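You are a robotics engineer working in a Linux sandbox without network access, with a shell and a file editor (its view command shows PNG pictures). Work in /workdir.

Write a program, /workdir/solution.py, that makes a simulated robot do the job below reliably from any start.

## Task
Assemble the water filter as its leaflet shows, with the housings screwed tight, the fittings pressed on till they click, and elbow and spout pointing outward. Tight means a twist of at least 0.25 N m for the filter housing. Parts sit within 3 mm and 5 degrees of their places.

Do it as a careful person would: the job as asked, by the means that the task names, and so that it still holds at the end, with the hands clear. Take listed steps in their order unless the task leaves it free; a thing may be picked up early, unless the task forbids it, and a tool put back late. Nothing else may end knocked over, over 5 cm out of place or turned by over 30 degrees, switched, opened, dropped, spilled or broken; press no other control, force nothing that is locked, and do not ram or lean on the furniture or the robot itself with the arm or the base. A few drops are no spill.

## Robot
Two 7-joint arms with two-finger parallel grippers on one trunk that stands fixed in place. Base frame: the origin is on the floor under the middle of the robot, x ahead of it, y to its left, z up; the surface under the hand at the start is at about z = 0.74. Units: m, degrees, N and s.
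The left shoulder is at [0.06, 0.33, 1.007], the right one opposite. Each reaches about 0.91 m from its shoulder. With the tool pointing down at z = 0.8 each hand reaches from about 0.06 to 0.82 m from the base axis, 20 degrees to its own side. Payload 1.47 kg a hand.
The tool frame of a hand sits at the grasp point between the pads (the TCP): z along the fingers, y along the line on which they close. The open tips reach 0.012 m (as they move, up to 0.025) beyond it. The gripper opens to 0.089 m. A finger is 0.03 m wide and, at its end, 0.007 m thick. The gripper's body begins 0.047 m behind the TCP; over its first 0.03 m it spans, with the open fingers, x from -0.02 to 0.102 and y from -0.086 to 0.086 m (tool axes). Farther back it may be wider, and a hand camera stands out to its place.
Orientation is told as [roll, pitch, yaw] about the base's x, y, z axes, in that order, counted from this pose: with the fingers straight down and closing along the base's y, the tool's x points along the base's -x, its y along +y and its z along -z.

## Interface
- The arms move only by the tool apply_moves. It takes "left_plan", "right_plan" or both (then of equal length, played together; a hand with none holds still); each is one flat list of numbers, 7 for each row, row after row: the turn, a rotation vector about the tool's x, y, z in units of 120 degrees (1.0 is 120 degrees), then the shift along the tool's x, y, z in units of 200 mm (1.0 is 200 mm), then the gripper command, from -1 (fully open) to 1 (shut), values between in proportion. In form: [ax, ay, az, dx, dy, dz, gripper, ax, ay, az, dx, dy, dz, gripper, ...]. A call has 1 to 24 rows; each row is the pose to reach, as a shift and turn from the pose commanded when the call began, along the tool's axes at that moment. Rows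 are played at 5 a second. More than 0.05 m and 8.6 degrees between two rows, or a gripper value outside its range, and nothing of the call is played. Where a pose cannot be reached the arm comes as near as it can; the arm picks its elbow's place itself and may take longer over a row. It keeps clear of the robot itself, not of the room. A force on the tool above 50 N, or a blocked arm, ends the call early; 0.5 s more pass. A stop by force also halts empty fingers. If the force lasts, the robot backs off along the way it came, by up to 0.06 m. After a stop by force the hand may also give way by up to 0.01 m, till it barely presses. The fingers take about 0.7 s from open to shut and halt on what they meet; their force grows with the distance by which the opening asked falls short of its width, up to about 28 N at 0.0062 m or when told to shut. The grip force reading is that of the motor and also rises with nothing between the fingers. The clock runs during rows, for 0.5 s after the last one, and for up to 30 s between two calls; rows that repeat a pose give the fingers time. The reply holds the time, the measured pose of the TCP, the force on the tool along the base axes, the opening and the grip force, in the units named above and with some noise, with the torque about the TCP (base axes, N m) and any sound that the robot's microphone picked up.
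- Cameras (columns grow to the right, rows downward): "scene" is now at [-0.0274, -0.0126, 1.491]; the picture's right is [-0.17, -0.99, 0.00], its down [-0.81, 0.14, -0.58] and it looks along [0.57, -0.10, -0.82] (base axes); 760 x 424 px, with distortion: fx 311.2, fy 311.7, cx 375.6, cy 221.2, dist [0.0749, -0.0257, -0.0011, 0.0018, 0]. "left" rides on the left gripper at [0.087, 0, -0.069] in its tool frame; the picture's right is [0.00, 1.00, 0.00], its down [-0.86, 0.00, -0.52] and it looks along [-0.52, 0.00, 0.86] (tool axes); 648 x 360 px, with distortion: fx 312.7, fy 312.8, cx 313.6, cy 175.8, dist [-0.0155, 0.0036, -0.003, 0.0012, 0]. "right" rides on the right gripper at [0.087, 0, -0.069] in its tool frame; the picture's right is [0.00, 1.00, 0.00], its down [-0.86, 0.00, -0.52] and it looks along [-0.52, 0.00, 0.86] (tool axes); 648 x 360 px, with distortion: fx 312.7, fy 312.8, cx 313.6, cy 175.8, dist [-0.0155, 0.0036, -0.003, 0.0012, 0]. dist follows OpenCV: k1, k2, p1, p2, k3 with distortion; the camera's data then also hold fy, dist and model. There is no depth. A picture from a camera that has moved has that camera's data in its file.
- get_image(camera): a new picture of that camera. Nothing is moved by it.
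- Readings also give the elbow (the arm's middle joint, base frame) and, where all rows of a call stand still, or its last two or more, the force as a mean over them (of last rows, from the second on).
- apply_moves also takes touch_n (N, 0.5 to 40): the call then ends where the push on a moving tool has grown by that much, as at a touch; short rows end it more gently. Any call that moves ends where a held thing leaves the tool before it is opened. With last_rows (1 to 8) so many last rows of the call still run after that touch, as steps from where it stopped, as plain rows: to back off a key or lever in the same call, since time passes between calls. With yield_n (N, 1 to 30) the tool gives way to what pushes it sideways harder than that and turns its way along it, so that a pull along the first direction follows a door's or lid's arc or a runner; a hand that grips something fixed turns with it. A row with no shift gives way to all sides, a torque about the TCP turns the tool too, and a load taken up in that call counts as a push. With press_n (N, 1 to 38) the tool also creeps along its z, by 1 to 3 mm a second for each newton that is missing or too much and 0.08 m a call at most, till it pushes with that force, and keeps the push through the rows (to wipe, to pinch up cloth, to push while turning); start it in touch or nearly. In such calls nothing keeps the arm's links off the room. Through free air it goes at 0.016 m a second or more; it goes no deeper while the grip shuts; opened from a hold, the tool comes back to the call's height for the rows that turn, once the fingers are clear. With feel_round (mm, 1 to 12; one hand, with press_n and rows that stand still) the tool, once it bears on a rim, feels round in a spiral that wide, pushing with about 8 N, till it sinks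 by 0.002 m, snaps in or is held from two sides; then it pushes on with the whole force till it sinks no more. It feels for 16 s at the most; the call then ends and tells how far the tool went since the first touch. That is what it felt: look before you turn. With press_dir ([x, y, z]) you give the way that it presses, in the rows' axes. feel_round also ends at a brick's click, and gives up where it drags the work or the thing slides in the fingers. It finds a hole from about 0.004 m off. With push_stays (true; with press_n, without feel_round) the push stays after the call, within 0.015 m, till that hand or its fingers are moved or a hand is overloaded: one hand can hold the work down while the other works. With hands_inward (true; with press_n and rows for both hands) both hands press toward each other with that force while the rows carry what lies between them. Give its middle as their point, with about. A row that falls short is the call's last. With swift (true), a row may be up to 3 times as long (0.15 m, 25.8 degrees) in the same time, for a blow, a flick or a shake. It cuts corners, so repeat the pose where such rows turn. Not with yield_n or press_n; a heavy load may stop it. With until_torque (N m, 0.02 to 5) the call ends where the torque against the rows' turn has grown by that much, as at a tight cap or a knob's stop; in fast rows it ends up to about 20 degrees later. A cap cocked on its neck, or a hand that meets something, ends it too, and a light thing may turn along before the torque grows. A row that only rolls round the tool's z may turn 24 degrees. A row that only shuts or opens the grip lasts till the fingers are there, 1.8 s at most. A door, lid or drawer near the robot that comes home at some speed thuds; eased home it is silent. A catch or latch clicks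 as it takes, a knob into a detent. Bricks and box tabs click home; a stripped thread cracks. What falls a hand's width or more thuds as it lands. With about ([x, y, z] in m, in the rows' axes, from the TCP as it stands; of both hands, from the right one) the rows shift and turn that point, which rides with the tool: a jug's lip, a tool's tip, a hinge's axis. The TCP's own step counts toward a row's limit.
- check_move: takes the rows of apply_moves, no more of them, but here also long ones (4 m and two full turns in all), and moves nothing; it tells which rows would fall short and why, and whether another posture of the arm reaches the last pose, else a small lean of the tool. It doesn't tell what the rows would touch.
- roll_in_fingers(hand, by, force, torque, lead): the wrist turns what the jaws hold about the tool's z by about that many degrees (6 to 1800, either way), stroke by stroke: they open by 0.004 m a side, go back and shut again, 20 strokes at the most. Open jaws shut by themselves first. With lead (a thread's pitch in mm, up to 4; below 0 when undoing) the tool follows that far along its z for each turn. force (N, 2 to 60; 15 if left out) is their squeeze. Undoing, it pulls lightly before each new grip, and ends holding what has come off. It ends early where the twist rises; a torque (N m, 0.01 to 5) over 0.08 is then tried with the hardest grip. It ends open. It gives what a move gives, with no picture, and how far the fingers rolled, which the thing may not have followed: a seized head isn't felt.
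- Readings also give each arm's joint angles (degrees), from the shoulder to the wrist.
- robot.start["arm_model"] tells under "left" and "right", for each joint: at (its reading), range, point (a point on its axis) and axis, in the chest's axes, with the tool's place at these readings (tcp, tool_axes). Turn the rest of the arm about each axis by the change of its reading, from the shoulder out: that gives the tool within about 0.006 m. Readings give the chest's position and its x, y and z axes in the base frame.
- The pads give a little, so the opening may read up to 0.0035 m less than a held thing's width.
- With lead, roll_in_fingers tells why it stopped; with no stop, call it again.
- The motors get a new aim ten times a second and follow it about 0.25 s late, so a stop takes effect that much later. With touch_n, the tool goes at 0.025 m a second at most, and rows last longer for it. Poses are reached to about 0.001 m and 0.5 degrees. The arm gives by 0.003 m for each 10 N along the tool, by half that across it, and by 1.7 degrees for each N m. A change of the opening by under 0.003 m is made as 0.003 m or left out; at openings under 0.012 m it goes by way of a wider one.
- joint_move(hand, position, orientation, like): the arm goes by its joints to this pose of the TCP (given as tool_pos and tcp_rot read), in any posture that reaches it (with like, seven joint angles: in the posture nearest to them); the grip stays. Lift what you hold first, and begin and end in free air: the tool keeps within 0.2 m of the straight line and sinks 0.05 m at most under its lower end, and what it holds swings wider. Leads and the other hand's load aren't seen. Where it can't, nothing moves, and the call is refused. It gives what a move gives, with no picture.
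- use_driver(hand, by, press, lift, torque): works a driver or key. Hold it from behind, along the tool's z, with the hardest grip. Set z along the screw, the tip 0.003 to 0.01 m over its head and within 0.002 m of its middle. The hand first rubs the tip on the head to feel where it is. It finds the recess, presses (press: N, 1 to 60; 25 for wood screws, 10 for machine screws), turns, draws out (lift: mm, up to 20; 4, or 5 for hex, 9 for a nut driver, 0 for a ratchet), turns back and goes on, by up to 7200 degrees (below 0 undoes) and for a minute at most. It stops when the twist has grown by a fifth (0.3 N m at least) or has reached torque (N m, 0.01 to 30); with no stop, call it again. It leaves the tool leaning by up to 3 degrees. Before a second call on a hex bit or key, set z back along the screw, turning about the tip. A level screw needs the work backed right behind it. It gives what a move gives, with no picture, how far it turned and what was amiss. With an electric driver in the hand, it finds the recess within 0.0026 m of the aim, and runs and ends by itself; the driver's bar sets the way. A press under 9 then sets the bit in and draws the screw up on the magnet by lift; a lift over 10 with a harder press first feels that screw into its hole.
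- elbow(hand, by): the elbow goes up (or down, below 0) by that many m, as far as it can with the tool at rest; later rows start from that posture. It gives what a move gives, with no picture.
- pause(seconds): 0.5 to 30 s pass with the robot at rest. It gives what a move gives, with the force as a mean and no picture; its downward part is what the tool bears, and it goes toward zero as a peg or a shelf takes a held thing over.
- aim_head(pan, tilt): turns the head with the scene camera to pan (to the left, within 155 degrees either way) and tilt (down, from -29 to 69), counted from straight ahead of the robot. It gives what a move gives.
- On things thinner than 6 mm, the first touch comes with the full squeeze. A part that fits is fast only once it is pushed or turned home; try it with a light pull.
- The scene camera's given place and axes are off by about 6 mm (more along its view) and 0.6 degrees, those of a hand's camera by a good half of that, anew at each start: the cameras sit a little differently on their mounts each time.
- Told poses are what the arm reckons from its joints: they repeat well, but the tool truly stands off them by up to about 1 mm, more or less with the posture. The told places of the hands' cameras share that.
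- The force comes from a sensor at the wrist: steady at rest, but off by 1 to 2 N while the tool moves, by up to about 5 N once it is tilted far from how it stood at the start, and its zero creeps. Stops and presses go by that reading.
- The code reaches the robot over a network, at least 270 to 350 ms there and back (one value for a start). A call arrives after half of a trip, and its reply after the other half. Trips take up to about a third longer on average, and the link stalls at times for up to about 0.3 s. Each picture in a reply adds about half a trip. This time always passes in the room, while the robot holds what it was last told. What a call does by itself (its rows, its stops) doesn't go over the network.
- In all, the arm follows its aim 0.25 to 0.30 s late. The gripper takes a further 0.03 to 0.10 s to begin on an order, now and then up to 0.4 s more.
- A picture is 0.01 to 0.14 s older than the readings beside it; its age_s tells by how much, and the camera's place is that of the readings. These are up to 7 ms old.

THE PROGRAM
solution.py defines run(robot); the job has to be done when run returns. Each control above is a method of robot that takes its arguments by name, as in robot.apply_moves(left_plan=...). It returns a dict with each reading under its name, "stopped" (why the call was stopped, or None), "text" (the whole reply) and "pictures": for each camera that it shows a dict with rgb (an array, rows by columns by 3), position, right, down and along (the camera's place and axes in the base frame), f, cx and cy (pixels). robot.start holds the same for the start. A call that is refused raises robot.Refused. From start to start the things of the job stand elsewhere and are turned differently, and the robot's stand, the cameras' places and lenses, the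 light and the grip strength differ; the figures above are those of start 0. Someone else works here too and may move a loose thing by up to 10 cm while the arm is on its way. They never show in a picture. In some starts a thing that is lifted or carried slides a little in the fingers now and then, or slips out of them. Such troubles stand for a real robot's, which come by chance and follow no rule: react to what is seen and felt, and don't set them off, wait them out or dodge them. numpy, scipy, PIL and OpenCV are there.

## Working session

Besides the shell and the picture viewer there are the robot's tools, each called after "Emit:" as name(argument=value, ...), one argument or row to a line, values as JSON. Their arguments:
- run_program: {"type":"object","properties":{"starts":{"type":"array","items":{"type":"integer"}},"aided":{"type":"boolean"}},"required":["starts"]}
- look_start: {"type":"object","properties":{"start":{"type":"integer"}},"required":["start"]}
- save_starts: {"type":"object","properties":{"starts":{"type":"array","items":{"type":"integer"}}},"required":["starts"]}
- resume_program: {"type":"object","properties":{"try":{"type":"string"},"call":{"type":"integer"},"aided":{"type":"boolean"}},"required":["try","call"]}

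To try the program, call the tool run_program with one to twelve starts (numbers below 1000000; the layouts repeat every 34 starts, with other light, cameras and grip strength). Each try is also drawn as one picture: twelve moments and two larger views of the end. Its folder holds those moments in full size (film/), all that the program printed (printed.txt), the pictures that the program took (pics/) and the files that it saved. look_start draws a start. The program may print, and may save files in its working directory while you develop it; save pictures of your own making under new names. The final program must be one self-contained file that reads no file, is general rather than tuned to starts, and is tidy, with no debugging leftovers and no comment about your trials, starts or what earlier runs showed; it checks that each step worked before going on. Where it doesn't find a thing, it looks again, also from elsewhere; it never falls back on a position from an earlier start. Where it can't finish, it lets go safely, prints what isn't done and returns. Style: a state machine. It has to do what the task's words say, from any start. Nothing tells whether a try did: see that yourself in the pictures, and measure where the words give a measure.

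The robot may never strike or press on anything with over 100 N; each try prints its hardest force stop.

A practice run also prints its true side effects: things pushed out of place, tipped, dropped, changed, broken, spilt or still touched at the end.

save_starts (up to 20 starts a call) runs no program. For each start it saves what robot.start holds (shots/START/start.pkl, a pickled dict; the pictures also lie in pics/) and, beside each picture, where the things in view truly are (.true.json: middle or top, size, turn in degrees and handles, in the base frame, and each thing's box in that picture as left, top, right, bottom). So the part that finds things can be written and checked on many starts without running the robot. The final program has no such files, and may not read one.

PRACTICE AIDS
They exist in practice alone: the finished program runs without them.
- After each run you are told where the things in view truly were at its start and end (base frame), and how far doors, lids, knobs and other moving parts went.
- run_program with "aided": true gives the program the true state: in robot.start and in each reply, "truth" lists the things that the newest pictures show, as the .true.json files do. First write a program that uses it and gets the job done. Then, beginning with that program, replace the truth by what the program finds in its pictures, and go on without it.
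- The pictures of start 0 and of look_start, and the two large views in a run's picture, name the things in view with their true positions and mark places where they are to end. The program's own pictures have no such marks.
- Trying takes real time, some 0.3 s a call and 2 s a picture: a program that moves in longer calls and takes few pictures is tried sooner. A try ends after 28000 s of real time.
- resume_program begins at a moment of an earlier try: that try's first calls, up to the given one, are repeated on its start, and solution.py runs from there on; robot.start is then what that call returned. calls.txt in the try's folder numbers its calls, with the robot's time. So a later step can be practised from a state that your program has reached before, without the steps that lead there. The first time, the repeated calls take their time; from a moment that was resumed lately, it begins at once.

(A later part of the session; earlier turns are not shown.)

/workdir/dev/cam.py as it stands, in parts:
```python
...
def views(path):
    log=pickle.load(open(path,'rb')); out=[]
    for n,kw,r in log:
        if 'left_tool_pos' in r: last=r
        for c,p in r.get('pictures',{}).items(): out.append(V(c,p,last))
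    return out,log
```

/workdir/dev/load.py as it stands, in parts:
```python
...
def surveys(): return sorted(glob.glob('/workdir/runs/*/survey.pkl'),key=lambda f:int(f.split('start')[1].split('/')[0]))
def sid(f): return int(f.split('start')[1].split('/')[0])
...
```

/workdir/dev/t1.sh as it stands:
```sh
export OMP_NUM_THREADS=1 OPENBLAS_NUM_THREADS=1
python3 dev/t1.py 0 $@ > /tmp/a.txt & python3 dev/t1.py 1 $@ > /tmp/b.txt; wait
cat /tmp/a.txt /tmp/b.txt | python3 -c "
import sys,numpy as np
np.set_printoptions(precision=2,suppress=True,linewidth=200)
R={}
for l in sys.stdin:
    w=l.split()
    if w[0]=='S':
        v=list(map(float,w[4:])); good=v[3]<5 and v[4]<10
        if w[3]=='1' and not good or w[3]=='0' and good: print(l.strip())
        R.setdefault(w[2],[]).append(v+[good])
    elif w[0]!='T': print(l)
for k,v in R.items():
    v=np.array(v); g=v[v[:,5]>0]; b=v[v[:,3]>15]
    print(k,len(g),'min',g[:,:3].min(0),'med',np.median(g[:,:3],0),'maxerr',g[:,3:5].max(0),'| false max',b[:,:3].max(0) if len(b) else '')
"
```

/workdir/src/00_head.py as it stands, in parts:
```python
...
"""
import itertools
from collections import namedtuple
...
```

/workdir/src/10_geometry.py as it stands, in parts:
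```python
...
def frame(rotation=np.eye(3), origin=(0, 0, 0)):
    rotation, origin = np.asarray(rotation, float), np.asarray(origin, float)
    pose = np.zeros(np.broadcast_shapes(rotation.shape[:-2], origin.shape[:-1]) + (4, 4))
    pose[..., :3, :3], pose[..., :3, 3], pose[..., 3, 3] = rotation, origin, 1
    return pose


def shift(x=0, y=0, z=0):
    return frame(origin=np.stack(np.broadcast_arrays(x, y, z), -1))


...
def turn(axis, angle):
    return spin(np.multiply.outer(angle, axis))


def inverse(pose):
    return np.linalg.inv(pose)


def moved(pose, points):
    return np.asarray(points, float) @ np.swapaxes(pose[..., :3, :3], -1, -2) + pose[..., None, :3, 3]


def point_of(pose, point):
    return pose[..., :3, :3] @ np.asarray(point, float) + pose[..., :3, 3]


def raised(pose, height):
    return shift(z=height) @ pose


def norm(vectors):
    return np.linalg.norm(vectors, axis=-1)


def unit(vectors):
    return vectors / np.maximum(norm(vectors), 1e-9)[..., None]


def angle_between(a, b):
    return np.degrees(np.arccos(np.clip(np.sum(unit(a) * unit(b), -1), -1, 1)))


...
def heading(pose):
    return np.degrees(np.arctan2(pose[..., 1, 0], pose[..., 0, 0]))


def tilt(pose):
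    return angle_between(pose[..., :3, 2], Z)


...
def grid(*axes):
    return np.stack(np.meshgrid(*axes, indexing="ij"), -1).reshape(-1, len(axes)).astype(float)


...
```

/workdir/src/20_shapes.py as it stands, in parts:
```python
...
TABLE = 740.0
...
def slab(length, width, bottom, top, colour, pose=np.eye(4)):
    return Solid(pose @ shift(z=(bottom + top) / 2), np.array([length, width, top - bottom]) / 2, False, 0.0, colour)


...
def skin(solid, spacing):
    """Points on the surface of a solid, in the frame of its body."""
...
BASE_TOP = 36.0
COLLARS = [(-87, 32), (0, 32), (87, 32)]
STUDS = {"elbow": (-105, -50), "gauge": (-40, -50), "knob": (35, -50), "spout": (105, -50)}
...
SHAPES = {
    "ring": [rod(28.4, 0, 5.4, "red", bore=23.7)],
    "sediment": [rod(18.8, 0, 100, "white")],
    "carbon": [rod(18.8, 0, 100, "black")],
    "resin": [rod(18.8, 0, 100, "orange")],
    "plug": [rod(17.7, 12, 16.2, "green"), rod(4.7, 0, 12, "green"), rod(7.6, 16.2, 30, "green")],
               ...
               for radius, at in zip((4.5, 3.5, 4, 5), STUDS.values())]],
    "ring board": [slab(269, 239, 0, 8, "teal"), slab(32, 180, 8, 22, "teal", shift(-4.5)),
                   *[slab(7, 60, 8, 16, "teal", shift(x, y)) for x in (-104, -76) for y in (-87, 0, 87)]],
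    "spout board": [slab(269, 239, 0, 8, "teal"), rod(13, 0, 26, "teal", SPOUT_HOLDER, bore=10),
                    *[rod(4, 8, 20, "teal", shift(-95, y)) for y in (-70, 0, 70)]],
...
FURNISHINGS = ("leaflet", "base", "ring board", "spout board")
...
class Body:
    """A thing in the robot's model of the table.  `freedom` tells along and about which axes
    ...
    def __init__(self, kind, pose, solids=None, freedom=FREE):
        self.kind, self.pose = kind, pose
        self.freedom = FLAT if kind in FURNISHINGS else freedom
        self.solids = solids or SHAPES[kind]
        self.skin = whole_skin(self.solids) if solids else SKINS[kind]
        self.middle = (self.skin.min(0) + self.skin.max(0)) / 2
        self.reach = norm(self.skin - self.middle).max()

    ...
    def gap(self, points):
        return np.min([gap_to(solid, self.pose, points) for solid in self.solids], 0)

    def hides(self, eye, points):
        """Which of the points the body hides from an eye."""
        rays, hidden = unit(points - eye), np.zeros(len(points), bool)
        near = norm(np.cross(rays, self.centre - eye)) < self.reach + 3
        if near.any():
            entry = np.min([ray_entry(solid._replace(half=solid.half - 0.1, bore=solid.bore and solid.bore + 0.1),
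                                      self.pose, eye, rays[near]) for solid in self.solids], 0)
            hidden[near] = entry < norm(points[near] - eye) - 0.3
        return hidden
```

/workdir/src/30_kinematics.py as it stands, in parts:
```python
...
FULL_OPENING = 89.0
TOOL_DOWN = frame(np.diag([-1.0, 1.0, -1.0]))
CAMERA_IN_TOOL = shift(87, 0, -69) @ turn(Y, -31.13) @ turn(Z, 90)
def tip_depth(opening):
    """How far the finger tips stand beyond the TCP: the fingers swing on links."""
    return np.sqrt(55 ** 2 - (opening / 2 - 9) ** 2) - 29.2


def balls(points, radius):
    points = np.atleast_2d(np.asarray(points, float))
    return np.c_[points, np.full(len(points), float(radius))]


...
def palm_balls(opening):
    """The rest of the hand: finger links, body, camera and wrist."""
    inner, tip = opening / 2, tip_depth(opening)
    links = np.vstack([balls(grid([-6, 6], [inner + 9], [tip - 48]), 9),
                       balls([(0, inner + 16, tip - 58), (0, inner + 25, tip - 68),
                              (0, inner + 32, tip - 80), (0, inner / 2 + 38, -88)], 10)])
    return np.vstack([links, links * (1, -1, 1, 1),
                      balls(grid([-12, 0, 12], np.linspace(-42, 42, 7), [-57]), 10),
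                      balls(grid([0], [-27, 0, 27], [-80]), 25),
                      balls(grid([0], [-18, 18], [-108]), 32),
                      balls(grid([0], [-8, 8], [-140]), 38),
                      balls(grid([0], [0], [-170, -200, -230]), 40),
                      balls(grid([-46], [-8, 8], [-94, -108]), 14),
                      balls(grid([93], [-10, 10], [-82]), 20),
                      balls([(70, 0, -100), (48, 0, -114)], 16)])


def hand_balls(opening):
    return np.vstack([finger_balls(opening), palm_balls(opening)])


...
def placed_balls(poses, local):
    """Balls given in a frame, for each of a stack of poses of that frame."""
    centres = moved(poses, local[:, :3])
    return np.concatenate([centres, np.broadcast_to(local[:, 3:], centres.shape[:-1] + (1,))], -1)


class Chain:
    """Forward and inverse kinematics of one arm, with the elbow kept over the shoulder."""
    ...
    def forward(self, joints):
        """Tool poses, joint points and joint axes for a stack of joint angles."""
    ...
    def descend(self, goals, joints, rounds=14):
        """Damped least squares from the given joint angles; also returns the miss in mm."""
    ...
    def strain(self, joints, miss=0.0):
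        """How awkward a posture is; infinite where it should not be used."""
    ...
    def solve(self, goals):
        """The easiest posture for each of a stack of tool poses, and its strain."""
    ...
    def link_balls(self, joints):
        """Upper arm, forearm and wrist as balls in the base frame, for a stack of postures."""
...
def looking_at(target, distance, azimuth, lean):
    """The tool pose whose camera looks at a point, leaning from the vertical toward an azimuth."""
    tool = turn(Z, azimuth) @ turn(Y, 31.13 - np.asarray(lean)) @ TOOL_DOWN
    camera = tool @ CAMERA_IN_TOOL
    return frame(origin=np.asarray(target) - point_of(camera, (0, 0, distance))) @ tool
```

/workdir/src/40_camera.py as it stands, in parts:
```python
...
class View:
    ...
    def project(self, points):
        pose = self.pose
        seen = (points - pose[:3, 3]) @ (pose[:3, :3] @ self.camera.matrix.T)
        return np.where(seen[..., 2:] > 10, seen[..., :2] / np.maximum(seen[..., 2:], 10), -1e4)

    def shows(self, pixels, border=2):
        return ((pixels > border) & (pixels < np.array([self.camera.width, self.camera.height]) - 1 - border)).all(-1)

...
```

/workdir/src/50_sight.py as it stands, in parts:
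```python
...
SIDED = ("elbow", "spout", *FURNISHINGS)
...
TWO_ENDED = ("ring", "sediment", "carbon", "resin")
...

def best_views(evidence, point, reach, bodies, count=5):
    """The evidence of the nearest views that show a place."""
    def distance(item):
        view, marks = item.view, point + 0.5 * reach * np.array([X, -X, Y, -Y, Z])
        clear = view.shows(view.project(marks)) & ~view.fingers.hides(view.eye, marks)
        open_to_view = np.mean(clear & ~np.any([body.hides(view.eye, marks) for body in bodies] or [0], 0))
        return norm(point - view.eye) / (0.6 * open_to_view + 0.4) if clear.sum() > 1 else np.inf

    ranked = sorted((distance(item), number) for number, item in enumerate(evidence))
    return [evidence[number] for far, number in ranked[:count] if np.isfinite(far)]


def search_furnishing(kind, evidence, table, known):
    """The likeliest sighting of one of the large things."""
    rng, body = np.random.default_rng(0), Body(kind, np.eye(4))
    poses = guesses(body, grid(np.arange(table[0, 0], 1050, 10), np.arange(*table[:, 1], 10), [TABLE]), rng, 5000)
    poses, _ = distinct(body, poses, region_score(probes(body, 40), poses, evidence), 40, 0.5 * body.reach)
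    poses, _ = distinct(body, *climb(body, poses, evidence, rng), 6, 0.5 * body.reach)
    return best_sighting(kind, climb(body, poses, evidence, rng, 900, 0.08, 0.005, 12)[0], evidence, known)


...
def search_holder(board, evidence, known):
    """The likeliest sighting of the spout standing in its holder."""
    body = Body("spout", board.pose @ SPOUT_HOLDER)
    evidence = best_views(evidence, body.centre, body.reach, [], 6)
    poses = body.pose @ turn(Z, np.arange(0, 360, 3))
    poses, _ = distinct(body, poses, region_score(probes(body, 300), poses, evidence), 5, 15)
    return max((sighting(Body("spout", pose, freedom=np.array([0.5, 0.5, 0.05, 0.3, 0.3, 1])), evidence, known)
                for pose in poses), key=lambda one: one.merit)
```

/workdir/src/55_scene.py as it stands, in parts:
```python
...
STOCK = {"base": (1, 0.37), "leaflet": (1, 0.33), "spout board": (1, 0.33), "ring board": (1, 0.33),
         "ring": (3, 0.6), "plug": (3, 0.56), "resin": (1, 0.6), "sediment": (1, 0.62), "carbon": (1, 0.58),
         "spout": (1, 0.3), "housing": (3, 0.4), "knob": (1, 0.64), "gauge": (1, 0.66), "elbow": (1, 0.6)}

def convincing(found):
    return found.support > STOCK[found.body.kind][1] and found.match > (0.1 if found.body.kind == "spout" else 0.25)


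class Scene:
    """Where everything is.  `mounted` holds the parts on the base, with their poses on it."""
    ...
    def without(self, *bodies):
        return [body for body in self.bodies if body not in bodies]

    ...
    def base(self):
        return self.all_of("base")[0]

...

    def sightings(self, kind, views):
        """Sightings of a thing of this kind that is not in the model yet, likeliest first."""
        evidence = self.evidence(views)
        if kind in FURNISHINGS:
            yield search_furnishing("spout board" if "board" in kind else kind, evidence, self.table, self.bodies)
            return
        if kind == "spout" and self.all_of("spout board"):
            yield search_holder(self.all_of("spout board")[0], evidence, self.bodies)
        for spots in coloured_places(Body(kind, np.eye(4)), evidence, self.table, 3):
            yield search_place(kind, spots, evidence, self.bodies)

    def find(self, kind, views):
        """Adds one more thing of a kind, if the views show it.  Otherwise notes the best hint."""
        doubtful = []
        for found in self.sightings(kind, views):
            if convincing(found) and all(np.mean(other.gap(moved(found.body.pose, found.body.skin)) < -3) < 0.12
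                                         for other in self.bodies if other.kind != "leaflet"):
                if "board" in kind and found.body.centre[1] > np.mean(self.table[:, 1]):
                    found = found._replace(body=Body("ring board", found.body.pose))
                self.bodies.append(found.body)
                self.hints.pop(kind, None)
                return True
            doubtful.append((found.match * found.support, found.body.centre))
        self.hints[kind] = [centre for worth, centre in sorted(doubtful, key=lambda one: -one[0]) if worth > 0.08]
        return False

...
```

```bash
cd /workdir
python3 - <<'E'
s=open('src/55_scene.py').read()
s=s.replace('"housing": (3, 0.4)','"housing": (3, 0.34)')
s=s.replace('''    return found.support > STOCK[found.body.kind][1] and found.match > (0.1 if found.body.kind == "spout" else 0.25)''','''    return found.support > STOCK[found.body.kind][1] and found.match > 0.2''')
s=s.replace('''            if convincing(found) and all(np.mean(other.gap(moved(found.body.pose, found.body.skin)) < -3) < 0.12
                                         for other in self.bodies if other.kind != "leaflet"):
''','''            if convincing(found) and self.has_room(found.body) and (kind in FURNISHINGS or coverage(found.body, views, self.bodies) > 1.5):
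''')
s=s.replace('''    def sightings(self''','''    def has_room(self, body):
        points = moved(body.pose, body.skin)
        return all(np.mean(other.gap(points) < -4) < 0.15 for other in self.bodies if other.kind != "leaflet")

    def sightings(self''')
open('src/55_scene.py','w').write(s)
s=open('src/50_sight.py').read()
i,j=s.index('def best_views'),s.index('def search_furnishing')
s=s[:i]+'''def clearness(view, body, others):
    """How well a view shows the place of a body: 1 for a free view from 400 mm."""
    marks = body.centre + 0.5 * body.reach * np.array([X, -X, Y, -Y, Z])
    framed = view.shows(view.project(marks)) & ~view.fingers.hides(view.eye, marks)
    hidden = np.any([other.hides(view.eye, marks) for other in others] or [False], 0)
    return np.mean(framed * np.where(hidden, 0.3, 1)) * (400 / max(norm(body.centre - view.eye), 330)) ** 2


def coverage(body, views, others):
    return sum(clearness(view, body, others) for view in views)


def best_views(evidence, body, others, count=5):
    worth = np.array([clearness(item.view, body, others) for item in evidence])
    return [evidence[number] for number in np.argsort(-worth)[:count] if worth[number] > 0.1]


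'''+s[j:]
s=s.replace('''    rng, body = np.random.default_rng(0), Body(kind, np.eye(4))
    evidence = best_views(evidence, spots.mean(0), body.reach, known)
''','''    rng, body = np.random.default_rng(0), Body(kind, np.eye(4))
    body.pose = frame(origin=spots.mean(0) - body.middle)
    evidence = best_views(evidence, body, known)
''').replace('best_views(evidence, body.centre, body.reach, [], 6)','best_views(evidence, body, [], 6)')
open('src/50_sight.py','w').write(s)
s=open('src/20_shapes.py').read()
s=s.replace('''        self.middle = (self.skin.min(0) + self.skin.max(0)) / 2
''','''        self.middle, self.half = (self.skin.max(0) + self.skin.min(0)) / 2, np.ptp(self.skin, axis=0) / 2
''')
s=s.replace('''    def hides(self''','''    def ball_gaps(self, balls, far):
        """The gap to each of an array of balls; those that are surely far off count as `far`."""
        boxed = np.abs((balls[..., :3] - self.centre) @ self.pose[:3, :3]) - self.half
        near = (boxed < (balls[..., 3:] + far)).all(-1)
        gaps = np.full(near.shape, float(far))
        gaps[near] = np.minimum(self.gap(balls[near][:, :3]) - balls[near][:, 3], far)
        return gaps

    def hides(self''')
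open('src/20_shapes.py','w').write(s)
s=open('src/30_kinematics.py').read()
s=s.replace('''def hand_balls(opening):''','''@functools.cache
def hand_balls(opening):''')
s=s.replace('''    """The rest of the hand: finger links, body, camera and wrist."""''','''    """The rest of the hand, with a margin: finger links, body, camera and wrist."""''')
s=s.replace('''balls([(70, 0, -100), (48, 0, -114)], 16)])''','''balls([(70, 0, -100), (48, 0, -114)], 16)]) + (0, 0, 0, 3)''')
s=s.replace('''    centres = moved(poses, local[:, :3])
    return np.concatenate([centres, np.broadcast_to(local[:, 3:], centres.shape[:-1] + (1,))], -1)''','''    centres = moved(poses, local[..., :3])
    return np.concatenate([centres, np.broadcast_to(local[..., 3:], centres.shape[:-1] + (1,))], -1)''')
open('src/30_kinematics.py','w').write(s)
s=open('src/00_head.py').read()
s=s.replace('import itertools','import functools\nimport heapq\nimport itertools')
open('src/00_head.py','w').write(s)
E
cat > src/60_grasps.py <<'E'


# --------------------------------------------------------------------------------------------
# Ways to hold each part, and the places where the parts belong
# --------------------------------------------------------------------------------------------

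# A hold is a line on the part between the pads.  `headings` are the turns about the part's axis
# at which the pads fit it; a round part has just one, since it can be taken from any side.
Hold = namedtuple("Hold", "start end width headings cost")
Grasp = namedtuple("Grasp", "tool width opening cost")  # the tool's pose in the frame of the part

CARTRIDGE_HOLDS = [Hold((0, 0, 0), (0, 0, 100), 37.6, (0,), 0)]
HOLDS = {
    "sediment": CARTRIDGE_HOLDS, "carbon": CARTRIDGE_HOLDS, "resin": CARTRIDGE_HOLDS,
    "plug": [Hold((0, 0, 16.2), (0, 0, 30), 15.5, (0,), 0), Hold((0, 0, 11), (0, 0, 17), 35.4, (0,), 2)],
    "housing": [Hold((0, 0, 95), (0, 0, 116), 56, (0,), 0), Hold((0, 0, 15), (0, 0, 93), 52, (0,), 1)],
    "gauge": [Hold((0, 0, 21), (0, 0, 34), 34, (0,), 0)],
    "knob": [Hold((0, 0, 0), (0, 0, 24), 27.5, (0,), 0)],
    "elbow": [Hold((0, 0, 0), (0, 0, 32), 20, (0, 180), 0), Hold((12, 0, 16), (12, 0, 30), 44, (90, 270), 0.5)],
    "spout": [Hold((0, 0, 112), (6, 0, 156), 12, (0, 180), 0), Hold((0, 0, 35), (0, 0, 125), 12, (0, 90, 180, 270), 1.5)],
}

# A step of the leaflet: the part, its pose on the base, and the heights above that pose at which
# the hand stops to look on the way down.
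Step = namedtuple("Step", "stage kind seat stops")
STEPS = [
    *[Step(2, "ring", shift(*at, BASE_TOP), (45, 27)) for at in COLLARS],
    *[Step(3, kind, shift(*at, BASE_TOP), (50, 32)) for kind, at in zip(("sediment", "carbon", "resin"), COLLARS)],
    *[Step(4, "plug", shift(*at, BASE_TOP + 88), (36, 18)) for at in COLLARS],
    *[Step(5, "housing", shift(*at, BASE_TOP + 11), (125, 20)) for at in COLLARS],
    *[Step(6, kind, shift(*STUDS[kind], BASE_TOP), (38, 20)) for kind in ("gauge", "knob")],
    Step(7, "elbow", shift(*STUDS["elbow"], BASE_TOP) @ turn(Z, 180), (38, 20)),
    Step(7, "spout", shift(*STUDS["spout"], BASE_TOP), (38, 20)),
]
FITTINGS = tuple(STUDS)
RING_RELEASE = 21.0  # the inner finger meets the collar here, and the ring drops the rest of the way
THREAD_DEPTH, THREAD_PITCH = 6.0, 2.0


def ring_grasps():
    """The soft ring is taken by its wall, from either face, so that it stays round."""
    tool = shift(y=23.2, z=1 + tip_depth(9)) @ TOOL_DOWN
    return [Grasp(face @ tool @ turn(Z, roll), 9, opening, cost)
            for face in (np.eye(4), shift(z=5.4) @ turn(X, 180)) for roll in (0, 180) for opening, cost in ((22, 0), (17, 1))]


@functools.cache
def grasps_of(kind):
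    """All grasps that put enough of a hold between the pads and leave the rest of the part free."""
    if kind == "ring":
        return ring_grasps()
    body, found = Body(kind, np.eye(4)), []
    points = np.vstack([skin(solid, 3) for solid in body.solids])
    for hold in HOLDS[kind]:
        length, tip = int(norm(np.subtract(hold.end, hold.start))), tip_depth(hold.width)
        line = np.linspace(hold.start, hold.end, length + 1)
        anchors = line[[length // 2]] if length < 25 else line[np.linspace(8, length - 8, 1 + length // 16).astype(int)]
        for anchor, side, lean, across, depth in itertools.product(anchors, hold.headings, range(-165, 181, 15),
                                                                   (0, -8, 8), (4, 7, 11, 17)):
            tool = frame(origin=anchor) @ turn(Z, side) @ turn(Y, lean) @ TOOL_DOWN @ shift(-across, 0, depth - tip)
            x, _, z = moved(inverse(tool), line).T
            contact = np.count_nonzero((np.abs(x) < 13.5) & (z < tip - 1.5) & (z > tip - 34))
            x, y, z = moved(inverse(tool), points).T
            fouled = np.any((np.abs(x) < 16.5) & (z < tip + 1.5) & (np.abs(y) > hold.width / 2 + 0.6))
            if contact > 5 and not fouled and body.ball_gaps(placed_balls(tool, palm_balls(hold.width + 6)), 1).min() > 0:
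                cost = hold.cost + 14 / min(contact, 26) + abs(across) / 16 + 1.5 / depth
                found += [Grasp(tool, hold.width, hold.width + 20, cost), Grasp(tool, hold.width, hold.width + 10, cost + 1)]
    return found


def seat_spins(kind):
    """The turns about its axis in which a part may go to its place."""
    spins = turn(Z, np.zeros(1) if kind in SIDED else np.arange(0, 360, 15))
    if kind in TWO_ENDED:
        return np.concatenate([spins, spins @ shift(z=2 * Body(kind, np.eye(4)).middle[2]) @ turn(X, 180)])
    return spins


def load_balls(kind, tool):
    """A held part as balls in the frame of the tool that holds it."""
    points = np.vstack([skin(solid, 12) for solid in SHAPES[kind]])
    return balls(moved(inverse(tool), points), 2)
E
cat > src/65_planner.py <<'E'


# --------------------------------------------------------------------------------------------
# Planning for one arm
# --------------------------------------------------------------------------------------------

HOVER, LIFT = 60.0, 45.0
TRUNK = Body("trunk", np.eye(4), [slab(240, 480, 0, 1600, "black")])
MARGINS = {"base": 0.7, "ring board": 0.3, "spout board": 0.3, "leaflet": 10, "spout": 4, "trunk": 10}

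Move = namedtuple("Move", "cost tool joints")
Plan = namedtuple("Plan", "cost grasp pick place")
Strokes = namedtuple("Strokes", "cost tool joints angle")
NO_MOVE = Move(np.inf, None, None)


def backed(tools, distance):
    return tools @ shift(z=-distance)


def lean_cost(tools):
    return (angle_between(tools[..., :3, 2], -Z) / 40) ** 2


class Planner:
    """Rates and chooses moves of one arm while everything else stands still."""

    def __init__(self, scene, arm, other, ignore=()):
        self.chain, self.joints, self.table = arm.chain, arm.joints, scene.table
        self.bodies = [TRUNK, *scene.without(*ignore)]
        self.other = np.vstack([other.chain.link_balls(other.joints)[0], placed_balls(other.pose, balls(grid([0, 60], [0], [-20, -100, -180]), 80))])

    def gaps(self, spheres, far=20.0, ignore=()):
        """For each row of balls, its gap to each obstacle beyond that obstacle's margin."""
        gaps = [(spheres[..., 2] - spheres[..., 3]).min(1) - TABLE - 0.3,
                (spheres[..., 1] - spheres[..., 3]).min(1) - self.table[0, 1] - 10]
        if len(spheres) == 0:
            return np.zeros((0, 2))
        low, high = (spheres[..., :3] - spheres[..., 3:]).min((0, 1)), (spheres[..., :3] + spheres[..., 3:]).max((0, 1))
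        for body in self.bodies:
            margin, extent = MARGINS.get(body.kind, 2.0), np.abs(body.pose[:3, :3]) @ body.half
            if body not in ignore and (np.abs(body.centre - (low + high) / 2) < (high - low) / 2 + extent + far + margin).all():
                gaps.append(body.ball_gaps(spheres, far + margin).min(1) - margin)
        return np.minimum(np.transpose(gaps), far)

    def link_gaps(self, joints, far=20.0):
        """The least gap of the arm's links and hand from the room and from the other arm."""
        links = self.chain.link_balls(joints)
        hand = placed_balls(self.chain.forward(joints)[0], balls(grid([0, 60], [0], [-20, -100, -180]), 80))
        own = np.concatenate([links, hand], 1)[:, :, None]
        apart = (norm(own[..., :3] - self.other[:, :3]) - own[..., 3] - self.other[:, 3]).min((1, 2))
        return np.minimum(self.gaps(links[:, 4:], far).min(1), apart) - 10

    def rate(self, stations, ignore=()):
        """The cost of each of many moves, and the joint angles at which it begins.  A move is a
        list of stations, each with stacks of tool poses and of openings.  The costs tell of
        strained joints and of narrow gaps, and are infinite where a move cannot be made."""
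        first, cost = self.chain.solve(stations[0][0])
        joints, crowding = first.copy(), np.zeros(len(cost))
        for tools, _ in stations[1:]:
            live = np.flatnonzero(np.isfinite(cost))
            if len(live):
                joints[live], miss = self.chain.descend(tools[live], joints[live], 5)
                cost[live] = np.maximum(cost[live], self.chain.strain(joints[live], miss))
        for tools, openings in stations[::-1]:
            live = np.flatnonzero(np.isfinite(cost + crowding))
            if len(live):
                hands = np.array([hand_balls(opening) for opening in np.broadcast_to(openings, len(cost))[live]])
                gaps = self.gaps(placed_balls(tools[live], hands), 12, ignore)
                crowding[live] = np.maximum(crowding[live], np.where(gaps.min(1) > 0, np.sum((1 - gaps / 12) ** 4, 1) * 2, np.inf))
        live = np.flatnonzero(np.isfinite(cost + crowding))
        if len(live):
            cost[live] += np.where(np.minimum(self.link_gaps(first[live]), self.link_gaps(joints[live])) > 0, 0, np.inf)
        return cost + crowding, first

    def travel_cost(self, joints, start):
        return np.abs(joints - start).max(-1) / 400

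    def rate_picks(self, body, tools, widths, openings):
        cost, joints = self.rate([(backed(tools, HOVER), openings), (backed(tools, 35), openings), (backed(tools, 15), openings),
                                  (raised(tools, LIFT), widths), (raised(tools, 20), widths), (tools, widths), (tools, openings)], [body])
        return cost + self.travel_cost(joints, self.joints), joints

    def rate_places(self, tools, width, height):
        """Lowering from a height, letting go and drawing back."""
        loose = width + 9
        cost, joints = self.rate([*[(raised(tools, height * share), width) for share in (1, 0.66, 0.33)],
                                  *[(backed(tools, distance), loose) for distance in (HOVER, 30, 12, 0)], (tools, width)])
        return cost + lean_cost(tools), joints

    def best_place(self, grasp, goals, height, most_lean, start):
        """The best way to set a held part at one of some poses."""
        tools = goals @ grasp.tool
        tools = tools[angle_between(tools[:, :3, 2], -Z) < most_lean]
        if len(tools) == 0:
            return NO_MOVE
        cost, joints = self.rate_places(tools, grasp.width, height)
        cost = cost + self.travel_cost(joints, start)
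        return Move(cost.min(), tools[cost.argmin()], joints[cost.argmin()])

    def is_covered(self, body):
        """Whether lifting a part would push another one."""
        points = moved(raised(body.pose, np.array([6, 15, 30])), body.skin)
        return any(other.gap(points).min() < -2.5 for other in self.bodies if other is not body and other.kind in HOLDS)

    def best_plan(self, body, goals, height, most_lean=100, barred=()):
        """The best grasp with which a part can be picked up and set at one of some poses."""
        grasps, best = grasps_of(body.kind), Plan(np.inf, None, None, None)
        pose, spins = body.pose, np.eye(4)[None]
        if body.kind not in SIDED:
            pose, spins = pose @ turn(Z, heading(shift() + np.outer(inverse(pose)[:, 2] * (1, 1, 0, 0), (1, 0, 0, 0)) * 1e3)), turn(Z, np.arange(0, 360, 15))
        local = np.array([grasp.tool for grasp in grasps])
        tools = (pose @ spins)[None] @ local[:, None]
        leans = np.degrees(np.arccos(np.clip(-(local[:, :3, 2] @ goals[:, 2, :3].T).min(1), -1, 1)))
        hope = np.array([grasp.cost for grasp in grasps])[:, None] + lean_cost(tools) + (tools[..., 2, 1] / 0.3) ** 2
        bound = hope + np.where(leans < most_lean, (leans / 40) ** 2, np.inf)[:, None]
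        bound[(tools[..., 2, 2] > -0.4) | (np.abs(tools[..., 2, 1]) > 0.55)] = np.inf
        for tool in barred:
            bound += 3 * ((norm(tools[..., :3, 3] - tool[:3, 3]) < 12) & (np.sum(tools[..., :3, :3] * tool[:3, :3], (-1, -2)) > 2.8))
        queue, places = np.argsort(bound, None)[:np.isfinite(bound).sum()], {}
        for batch in np.array_split(queue, 1 + len(queue) // 200):
            numbers, sides = np.unravel_index(batch, bound.shape)
            if len(batch) == 0 or bound[numbers[0], sides[0]] + 0.7 > best.cost:
                break
            widths, openings = np.array([grasps[number][1:3] for number in numbers]).T
            costs, joints = self.rate_picks(body, tools[numbers, sides], widths, openings)
            for i in np.argsort(costs + bound[numbers, sides]):
                number, side = numbers[i], sides[i]
                if costs[i] + bound[number, side] + 0.2 >= best.cost:
                    break
                key = id(grasps[number].tool)
                if key not in places:
                    places[key] = self.best_place(grasps[number], goals, height, most_lean, joints[i])
                total = costs[i] + bound[number, side] - (leans[number] / 40) ** 2 + places[key].cost
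                if total < best.cost:
                    best = Plan(total, grasps[number], Move(costs[i], tools[number, side], joints[i]), places[key])
        return best

    def best_strokes(self, housing):
        """The grasp on a housing's band that allows the longest, easiest turns."""
        best, headings = Strokes(np.inf, None, None, 0), -np.arange(0, 540, 7.5)
        for lean in (0, 12, -12, 24, -24, 36, -36):
            if abs(lean) / 8 + 1 > best.cost:
                break
            tools = housing.pose @ shift(z=105.5) @ turn(Z, headings) @ turn(Y, lean) @ TOOL_DOWN @ shift(z=14 - tip_depth(56))
            cost, joints = self.rate([(tools, 68), (raised(tools, -THREAD_DEPTH), 68), (raised(tools, -THREAD_DEPTH), 56)], [housing])
            entry, _ = self.rate([(backed(tools, distance), 68) for distance in (40, 20, 0)], [housing])
            smooth = (np.abs(np.diff(joints, axis=0)).max(1) < 20) & (np.abs(joints[1:, 6]) < 140) & (np.abs(joints[:-1, 6]) < 140)
            for first, steps in itertools.product(range(48), (4, 6, 8, 12, 16, 20, 24)):
                total = abs(lean) / 8 + 24 / steps + cost[first:first + steps + 1].max() + 0.2 * entry[first]
                if smooth[first:first + steps].all() and total < best.cost:
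                    best = Strokes(total, tools[first], joints[first], 7.5 * steps)
        return best

    def best_view(self, target, distance, earlier):
        """The best place from which to look at a point, away from the eyes of earlier views."""
        poses = grid(np.arange(0, 360, 15), (12, 24, 36, 48))
        tools = looking_at(target, distance, *poses.T)
        cost, joints = self.rate([(tools, FULL_OPENING), (raised(tools, -30), FULL_OPENING)])
        eyes = point_of(tools, CAMERA_IN_TOOL[:3, 3])
        for body in self.bodies:
            cost = cost + 2 * body.hides(target + 12 * Z, eyes) * (body.gap((target + 12 * Z)[None]) > 0)
        for eye in earlier:
            cost = cost + 6 * np.maximum(0, 1 - angle_between(eyes - target, eye - target) / 45)
        cost = cost + 3 * self.travel_cost(joints, self.joints) + lean_cost(tools)
        return Move(cost.min(), tools[cost.argmin()], joints[cost.argmin()])

    def route(self, goal, spheres, room):
        """Postures through which the arm can go to a goal in straight lines of its joints, with
        the given balls in its tool frame and, except near the ends, this much room around them."""
        def free(joints):
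            tools = self.chain.forward(joints)[0]
            return np.minimum(self.gaps(placed_balls(tools, spheres), room).min(1), self.link_gaps(joints, room)), tools

        def needed(tools):
            away = norm(tools[:, None, :3, 3] - ends[:, :3, 3])
            return np.minimum((end_gaps - 1.5 + 0.2 * np.maximum(away - 25, 0) - np.clip(away / 10, 0, 0.3 * np.maximum(end_gaps, 0))).min(1), room - 0.1)

        def passable(a, b):
            gaps, tools = free(np.linspace(nodes[a], nodes[b], 4 + int(np.abs(nodes[a] - nodes[b]).max() / 4)))
            places = tools[:, :3, 3]
            aside = norm(places - np.linspace(places[0], places[-1], len(places)))
            return (gaps > needed(tools)).all() and aside.max() < 160 and places[:, 2].min() > min(places[[0, -1], 2]) - 35

        nodes = np.array([self.joints, goal])
        end_gaps, ends = free(nodes)
        seeds = np.repeat(np.linspace(self.joints, goal, 3), 15, 0)
        vias, offsets = self.chain.forward(seeds)[0], np.tile(grid((0, 70, 170), (25, 60, 110, 180, 270)), (3, 1))
        vias[:, :3, 3] += unit((self.chain.shoulder - vias[:, :3, 3]) * (1, 1, 0)) * offsets[:, :1] + Z * offsets[:, 1:]
        joints, miss = self.chain.descend(vias, seeds)
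        gaps, vias = free(joints)
        usable = (miss < 1) & (gaps > needed(vias)) & (joints > self.chain.limits[:, 0] + 3).all(1) & (joints < self.chain.limits[:, 1] - 3).all(1)
        nodes, places = np.vstack([nodes, joints[usable]]), np.concatenate([ends, vias[usable]])[:, :3, 3]
        lengths = 150 + norm(places[:, None] - places) + np.abs(nodes[:, None] - nodes).max(2)
        queue, reached = [(0.0, 0.0, [0])], set()
        while queue:
            _, so_far, path = heapq.heappop(queue)
            if path[-1] not in reached and (len(path) == 1 or passable(*path[-2:])):
                if path[-1] == 1:
                    return nodes[path[1:]]
                reached.add(path[-1])
                for node in set(range(len(nodes))) - reached:
                    length = so_far + lengths[path[-1], node]
                    heapq.heappush(queue, (length + lengths[node, 1] * (node != 1), length, path + [node]))
        return None
E
python3 - <<'E'
s=open('/workdir/src/65_planner.py').read()
s=s.replace('''            pose, spins = pose @ turn(Z, heading(shift() + np.outer(inverse(pose)[:, 2] * (1, 1, 0, 0), (1, 0, 0, 0)) * 1e3)), turn(Z, np.arange(0, 360, 15))''','''            upward = np.degrees(np.arctan2(pose[2, 1], pose[2, 0]))
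            spins = turn(Z, upward + np.arange(0, 360, 15))''')
open('/workdir/src/65_planner.py','w').write(s)
E
cat > dev/t3.py <<'E'
# offline feasibility on the surveyed layouts
exec(open('/workdir/dev/load.py').read())
class FakeArm:
    def __init__(s,start,side):
        s.side=side; s.chain=Chain(start,side); sg=1 if side=='left' else -1
        s.pose=shift(270,sg*370,1130)@turn(Z,sg*-70)@TOOL_DOWN; s.joints=s.chain.solve(s.pose[None])[0][0]
def load(f):
    s=pickle.load(open(f,'rb'))['start']; d=pickle.load(open(f[:-4]+'_ref.pkl','rb'))
    sc=Scene(d['table']); sc.bodies=[Body(k,p,freedom=fr) for k,p,fr in d['bodies']]
    return sc,[FakeArm(s,k) for k in ('left','right')]
if __name__=='__main__' and sys.argv[0].endswith('t3.py'):
  for f in surveys()[int(sys.argv[1])::2]:
    if len(sys.argv)>2 and str(sid(f)) not in sys.argv[2:]: continue
    sc,arms=load(f); out=[]; t0=time.time()
    for st in STEPS:
        t=time.time()
        seat=sc.base.pose@st.seat; best=None
        rel=RING_RELEASE if st.kind=='ring' else 0
        for b in sc.loose(st.kind):
            for a,o in (arms,arms[::-1]):
                P=Planner(sc,a,o)
                if P.is_covered(b): continue
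                p=P.best_plan(b,raised(seat,rel)@seat_spins(st.kind),st.stops[0]-rel,35 if st.kind in FITTINGS else 100)
                if best is None or p.cost<best[0].cost: best=(p,b,a)
        p,b,a=best
        txt=st.kind[:4]+':'
        txt+='%s%.1f/%d/%d'%(a.side[0],p.cost,180-tilt(p.pick.tool),180-tilt(p.place.tool)) if np.isfinite(p.cost) else 'XXX'
        b.pose=seat; sc.mounted[b]=st.seat
        if st.kind=='housing':
            s=min((Planner(sc,a,o).best_strokes(b) for a,o in (arms,arms[::-1])),key=lambda s:s.cost)
            txt+='[%.1f/%d/%d]'%(s.cost,180-tilt(s.tool),s.angle) if s.angle else '[XXX]'
        out.append(txt+('(%.0fs)'%(time.time()-t) if time.time()-t>4 else ''))
    print(sid(f),' '.join(out),'%.0fs'%(time.time()-t0),flush=True)
E
export OMP_NUM_THREADS=1 OPENBLAS_NUM_THREADS=1; time (timeout 550 python3 dev/t3.py 0 & timeout 550 python3 dev/t3.py 1; wait)
```

```text
34 ring:l3.9/0/0 ring:r3.4/0/0 ring:r3.4/0/0 sedi:l1.2/14/14 carb:l0.9/0/0(5s) resi:r2.0/30/30(5s) plug:XXX(20s) plug:l2.3/0/0(7s) plug:XXX hous:l4.2/28/59[3.6/11/90](5s) hous:r4.0/44/45[1.1/0/180] hous:r6.3/21/74[1.1/0/180] gaug:r2.6/14/14 knob:r3.8/14/14 elbo:XXX spou:r1.4/0/0(4s) 59s
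35 ring:r3.4/0/0 ring:l3.6/0/0 ring:l3.6/0/0 sedi:l1.2/14/14(4s) carb:r1.2/14/14 resi:l1.2/14/14 plug:XXX(20s) plug:l2.3/0/0(6s) plug:l2.4/0/0 hous:r5.1/15/75[1.1/0/180] hous:r6.9/22/75[1.1/0/180] hous:r13.0/30/89[1.1/0/180] gaug:r1.7/0/0 knob:l2.1/0/0 elbo:XXX spou:r2.0/29/30(5s) 60s
36 ring:l3.4/0/0 ring:l3.4/0/0 ring:XXX sedi:l1.2/14/14 carb:l1.2/14/14(4s) resi:r2.1/30/30(5s) plug:l2.4/0/0 plug:l4.5/0/0 plug:XXX hous:r4.5/44/45[1.1/0/180](5s) hous:r5.4/27/59[1.6/0/180](4s) hous:XXX[6.1/23/60](4s) gaug:r1.7/0/0 knob:r2.8/14/14 elbo:XXX spou:r2.5/29/30 33s
38 ring:l3.4/0/0 ring:l3.5/0/0 ring:l7.2/0/0 sedi:l0.9/0/0(6s) carb:l4.4/13/60 resi:l1.2/14/14 plug:l2.3/0/0 plug:l5.0/0/0 plug:XXX hous:r2.3/29/30[1.1/0/180](4s) hous:r3.9/43/45[1.9/0/180] hous:r4.9/14/75[1.1/0/180] gaug:r1.6/0/0 knob:l1.8/0/0 elbo:XXX spou:r1.2/0/0 25s
37 ring:r3.4/0/0 ring:l3.8/0/0 ring:XXX sedi:l0.9/0/0 carb:l1.2/14/14 resi:l2.0/30/30(9s) plug:l2.3/0/0(5s) plug:XXX(9s) plug:XXX hous:r4.3/25/59[1.1/0/180](10s) hous:r9.0/31/74[2.9/11/150](13s) hous:r12.6/37/75[8.5/24/45](9s) gaug:r2.9/30/30 knob:l2.6/14/14 elbo:XXX spou:r2.0/29/30(4s) 71s
40 ring:l3.4/0/0 ring:l3.4/0/0 ring:l7.1/0/0 sedi:l0.9/0/0 carb:l1.2/14/14 resi:l1.2/14/14(4s) plug:l2.4/0/0(5s) plug:l7.5/39/0(4s) plug:XXX hous:r4.8/8/75[1.1/0/180](7s) hous:r7.9/19/74[1.6/0/180](7s) hous:XXX[1.1/0/180] gaug:r1.5/0/0 knob:r2.8/14/14 elbo:XXX spou:r1.2/1/0 42s
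42 ring:l3.4/0/0 ring:l3.4/0/0 ring:l3.5/0/0 sedi:l0.9/0/0 carb:l1.2/14/14 resi:l1.4/14/14 plug:l2.3/0/0 plug:l2.4/0/0 plug:XXX hous:r1.3/14/14[1.1/0/180] hous:r5.1/28/59[1.1/0/180] hous:r6.3/21/74[1.1/0/180] gaug:r1.6/0/0 knob:r1.9/0/0 elbo:XXX spou:r1.2/1/0 18s
39 ring:r3.4/0/0 ring:r3.4/0/0 ring:XXX sedi:l0.9/0/0 carb:l1.2/14/14 resi:r0.9/0/0 plug:l2.3/0/0 plug:r2.5/0/0(10s) plug:XXX(5s) hous:r1.4/14/14[1.1/0/180] hous:r6.3/32/59[1.1/0/180](16s) hous:r6.5/17/74[1.1/0/180] gaug:XXX(5s) knob:r4.3/14/14 elbo:XXX spou:r1.0/0/0 53s
44 ring:r3.4/0/0 ring:l3.5/0/0 ring:l3.7/0/0 sedi:l0.9/0/0 carb:l0.9/0/0(4s) resi:l1.2/14/14(5s) plug:l3.0/0/0(7s) plug:l2.4/0/0(5s) plug:XXX hous:r5.5/43/45[1.1/0/180] hous:r5.6/32/59[1.1/0/180] hous:r6.5/46/45[3.7/11/90] gaug:r1.6/0/0 knob:r1.9/0/0 elbo:XXX spou:r1.2/14/14 40s
41 ring:r3.4/0/0 ring:l3.5/0/0 ring:l3.5/0/0 sedi:l1.0/0/0 carb:l0.9/0/0 resi:l1.3/14/14 plug:l3.7/0/0(7s) plug:l2.6/0/0(5s) plug:XXX(7s) hous:r1.0/0/0[1.1/0/180] hous:r5.2/17/75[1.1/0/180] hous:r6.4/20/75[3.7/11/90] gaug:r1.8/0/0 knob:l1.8/0/0 elbo:XXX spou:r1.8/14/14 33s
43 ring:l3.4/0/0 ring:l3.4/0/0 ring:l4.9/0/0 sedi:l0.9/0/0(4s) carb:r0.9/0/0 resi:l4.4/30/59 plug:l2.3/0/0(8s) plug:l2.8/0/0 plug:r2.3/0/0 hous:r6.2/15/74[1.1/0/180] hous:r6.3/16/75[1.1/0/180] hous:r5.8/23/59[1.1/0/180] gaug:r2.0/0/0 knob:l1.8/0/0 elbo:XXX spou:r1.2/0/0 32s
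45 ring:r3.5/0/0 ring:XXX ring:XXX sedi:l0.9/0/0 carb:r2.9/30/30(9s) resi:l5.1/13/45(15s) plug:l2.8/0/0(16s) plug:XXX(14s) plug:XXX(7s) hous:r1.4/14/14[1.1/0/180](5s) hous:r5.1/31/59[2.9/11/150](8s) hous:r7.2/35/59[9.6/24/30](9s) gaug:r1.7/14/14 knob:r3.8/30/30 elbo:XXX spou:XXX(15s) 102s
real	5m52.085s
user	9m24.856s
sys	0m0.331s
```

```bash
cd /workdir && cat > /tmp/d.py <<'E'
exec(open('/workdir/dev/t3.py').read())
sc,arms=load(surveys()[8])
for b in sc.loose('plug'): print(b.centre,tilt(b.pose))
print({k:len(grasps_of(k)) for k in list(HOLDS)+['ring']})
P=Planner(sc,*arms)
for st in STEPS[6:9]:
  for b in sc.loose('plug'):
    t=time.time(); p=P.best_plan(b,sc.base.pose@st.seat@seat_spins('plug'),36); print(p.cost,P.is_covered(b),time.time()-t)
print([(round(tilt(g.tool)),round(g.cost,1),g.tool[:3,3].round().tolist()) for g in sorted(grasps_of('plug'),key=lambda g:g.cost)[:30]])
E
python3 /tmp/d.py
```

```text
[672.1 248.9 763. ] 0.0
[629.8 457.8 755. ] 0.0
[635.8 331.9 761.9] 40.52452330806433
{'sediment': 3348, 'carbon': 3348, 'resin': 3348, 'plug': 582, 'housing': 1922, 'gauge': 576, 'knob': 576, 'elbow': 4608, 'spout': 7504, 'ring': 8}
2.022948336979613 False 0.1729121208190918
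2.058991603704539 False 0.1421363353729248
7.21425814209331 False 0.2215111255645752
2.040236569516391 False 0.16849732398986816
2.0762798362413166 False 0.14112138748168945
7.213429049660439 False 0.21950411796569824
5.0851545064985215 False 0.3561885356903076
5.097127027411361 False 0.3137383460998535
7.193687702886975 False 0.2175586223602295
[(180, np.float64(1.8), [0.0, 0.0, 44.0]), (180, np.float64(2.3), [-8.0, 0.0, 44.0]), (180, np.float64(2.3), [8.0, 0.0, 44.0]), (180, np.float64(2.8), [0.0, 0.0, 44.0]), (180, np.float64(3.3), [-8.0, 0.0, 44.0]), (180, np.float64(3.3), [8.0, 0.0, 44.0]), (15, np.float64(4.1), [-2.0, 0.0, 6.0]), (30, np.float64(4.1), [-4.0, 0.0, 7.0]), (45, np.float64(4.1), [-6.0, 0.0, 8.0]), (60, np.float64(4.1), [-7.0, 0.0, 10.0]), (75, np.float64(4.1), [-8.0, 0.0, 12.0]), (90, np.float64(4.1), [-8.0, 0.0, 14.0]), (105, np.float64(4.1), [-8.0, 0.0, 16.0]), (120, np.float64(4.1), [-7.0, 0.0, 18.0]), (135, np.float64(4.1), [-6.0, 0.0, 20.0]), (150, np.float64(4.1), [-4.0, 0.0, 21.0]), (165, np.float64(4.1), [-2.0, 0.0, 22.0]), (180, np.float64(4.1), [0.0, 0.0, 22.0]), (165, np.float64(4.1), [2.0, 0.0, 22.0]), (150, np.float64(4.1), [4.0, 0.0, 21.0]), (135, np.float64(4.1), [6.0, 0.0, 20.0]), (120, np.float64(4.1), [7.0, 0.0, 18.0]), (105, np.float64(4.1), [8.0, 0.0, 16.0]), (90, np.float64(4.1), [8.0, 0.0, 14.0]), (75, np.float64(4.1), [8.0, 0.0, 12.0]), (60, np.float64(4.1), [7.0, 0.0, 10.0]), (45, np.float64(4.1), [6.0, 0.0, 8.0]), (30, np.float64(4.1), [4.0, 0.0, 7.0]), (15, np.float64(4.1), [2.0, 0.0, 6.0]), (0, np.float64(4.1), [0.0, 0.0, 6.0])]
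```

```bash
cd /workdir && cat > /tmp/d.py <<'E'
exec(open('/workdir/dev/t3.py').read())
for n in (0,1,2,8,10):
  sc,arms=load(surveys()[n])
  P=Planner(sc,*arms)
  for b in sc.loose('plug'):
    g=sorted(grasps_of('plug'),key=lambda g:g.cost)[0]
    up=np.degrees(np.arctan2(b.pose[2, 1], b.pose[2, 0]))
    print(n,b.centre,round(tilt(b.pose)),b.pose[:3,2])
    if tilt(b.pose)<5: continue
    for a in (0,180):
        T=(b.pose@turn(Z,up+a)@g.tool)[None]
        H=placed_balls(T,hand_balls(g.opening))
        print('   ',P.chain.solve(T)[1],round((H[...,2]-H[...,3]).min()-TABLE,1),{o.kind:round(float(o.ball_gaps(H,9).min()),1) for o in P.bodies if o is not b and o.ball_gaps(H,9).min()<9})
E
python3 /tmp/d.py
```

```text
0 [504.4 274.3 765. ] 0 [0. 0. 1.]
0 [590.3  48.3 755. ] 0 [0. 0. 1.]
0 [533.4 131.7 761.9] 42 [ 0.6 -0.3  0.7]
    [3.8] 15.5 {'ring board': 6.3}
    [inf] 15.5 {'ring board': 6.3}
1 [553.5 324.3 765. ] 0 [0. 0. 1.]
1 [553.7 254.6 765. ] 0 [0. 0. 1.]
1 [679.4 142.8 763. ] 0 [0. 0. 1.]
2 [705.3 377.  765. ] 0 [0. 0. 1.]
2 [705.4 306.8 765. ] 0 [0. 0. 1.]
2 [694.8 440.9 755. ] 0 [0. 0. 1.]
8 [672.1 248.9 763. ] 0 [0. 0. 1.]
8 [629.8 457.8 755. ] 0 [0. 0. 1.]
8 [635.8 331.9 761.9] 41 [ 0.6 -0.   0.8]
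    [inf] 15.8 {'ring board': 7.8, 'sediment': -31.0}
    [inf] 15.8 {'ring board': 7.8, 'sediment': -31.0}
10 [552.9 325.3 765. ] 0 [0. 0. 1.]
10 [681.5 121.5 755. ] 0 [0. 0. 1.]
10 [583.5 252.  762.1] 39 [ 0.6 -0.   0.8]
    [inf] 16.3 {'ring board': 8.3, 'sediment': -29.4}
    [inf] 16.3 {'ring board': 8.3, 'sediment': -29.4}
```

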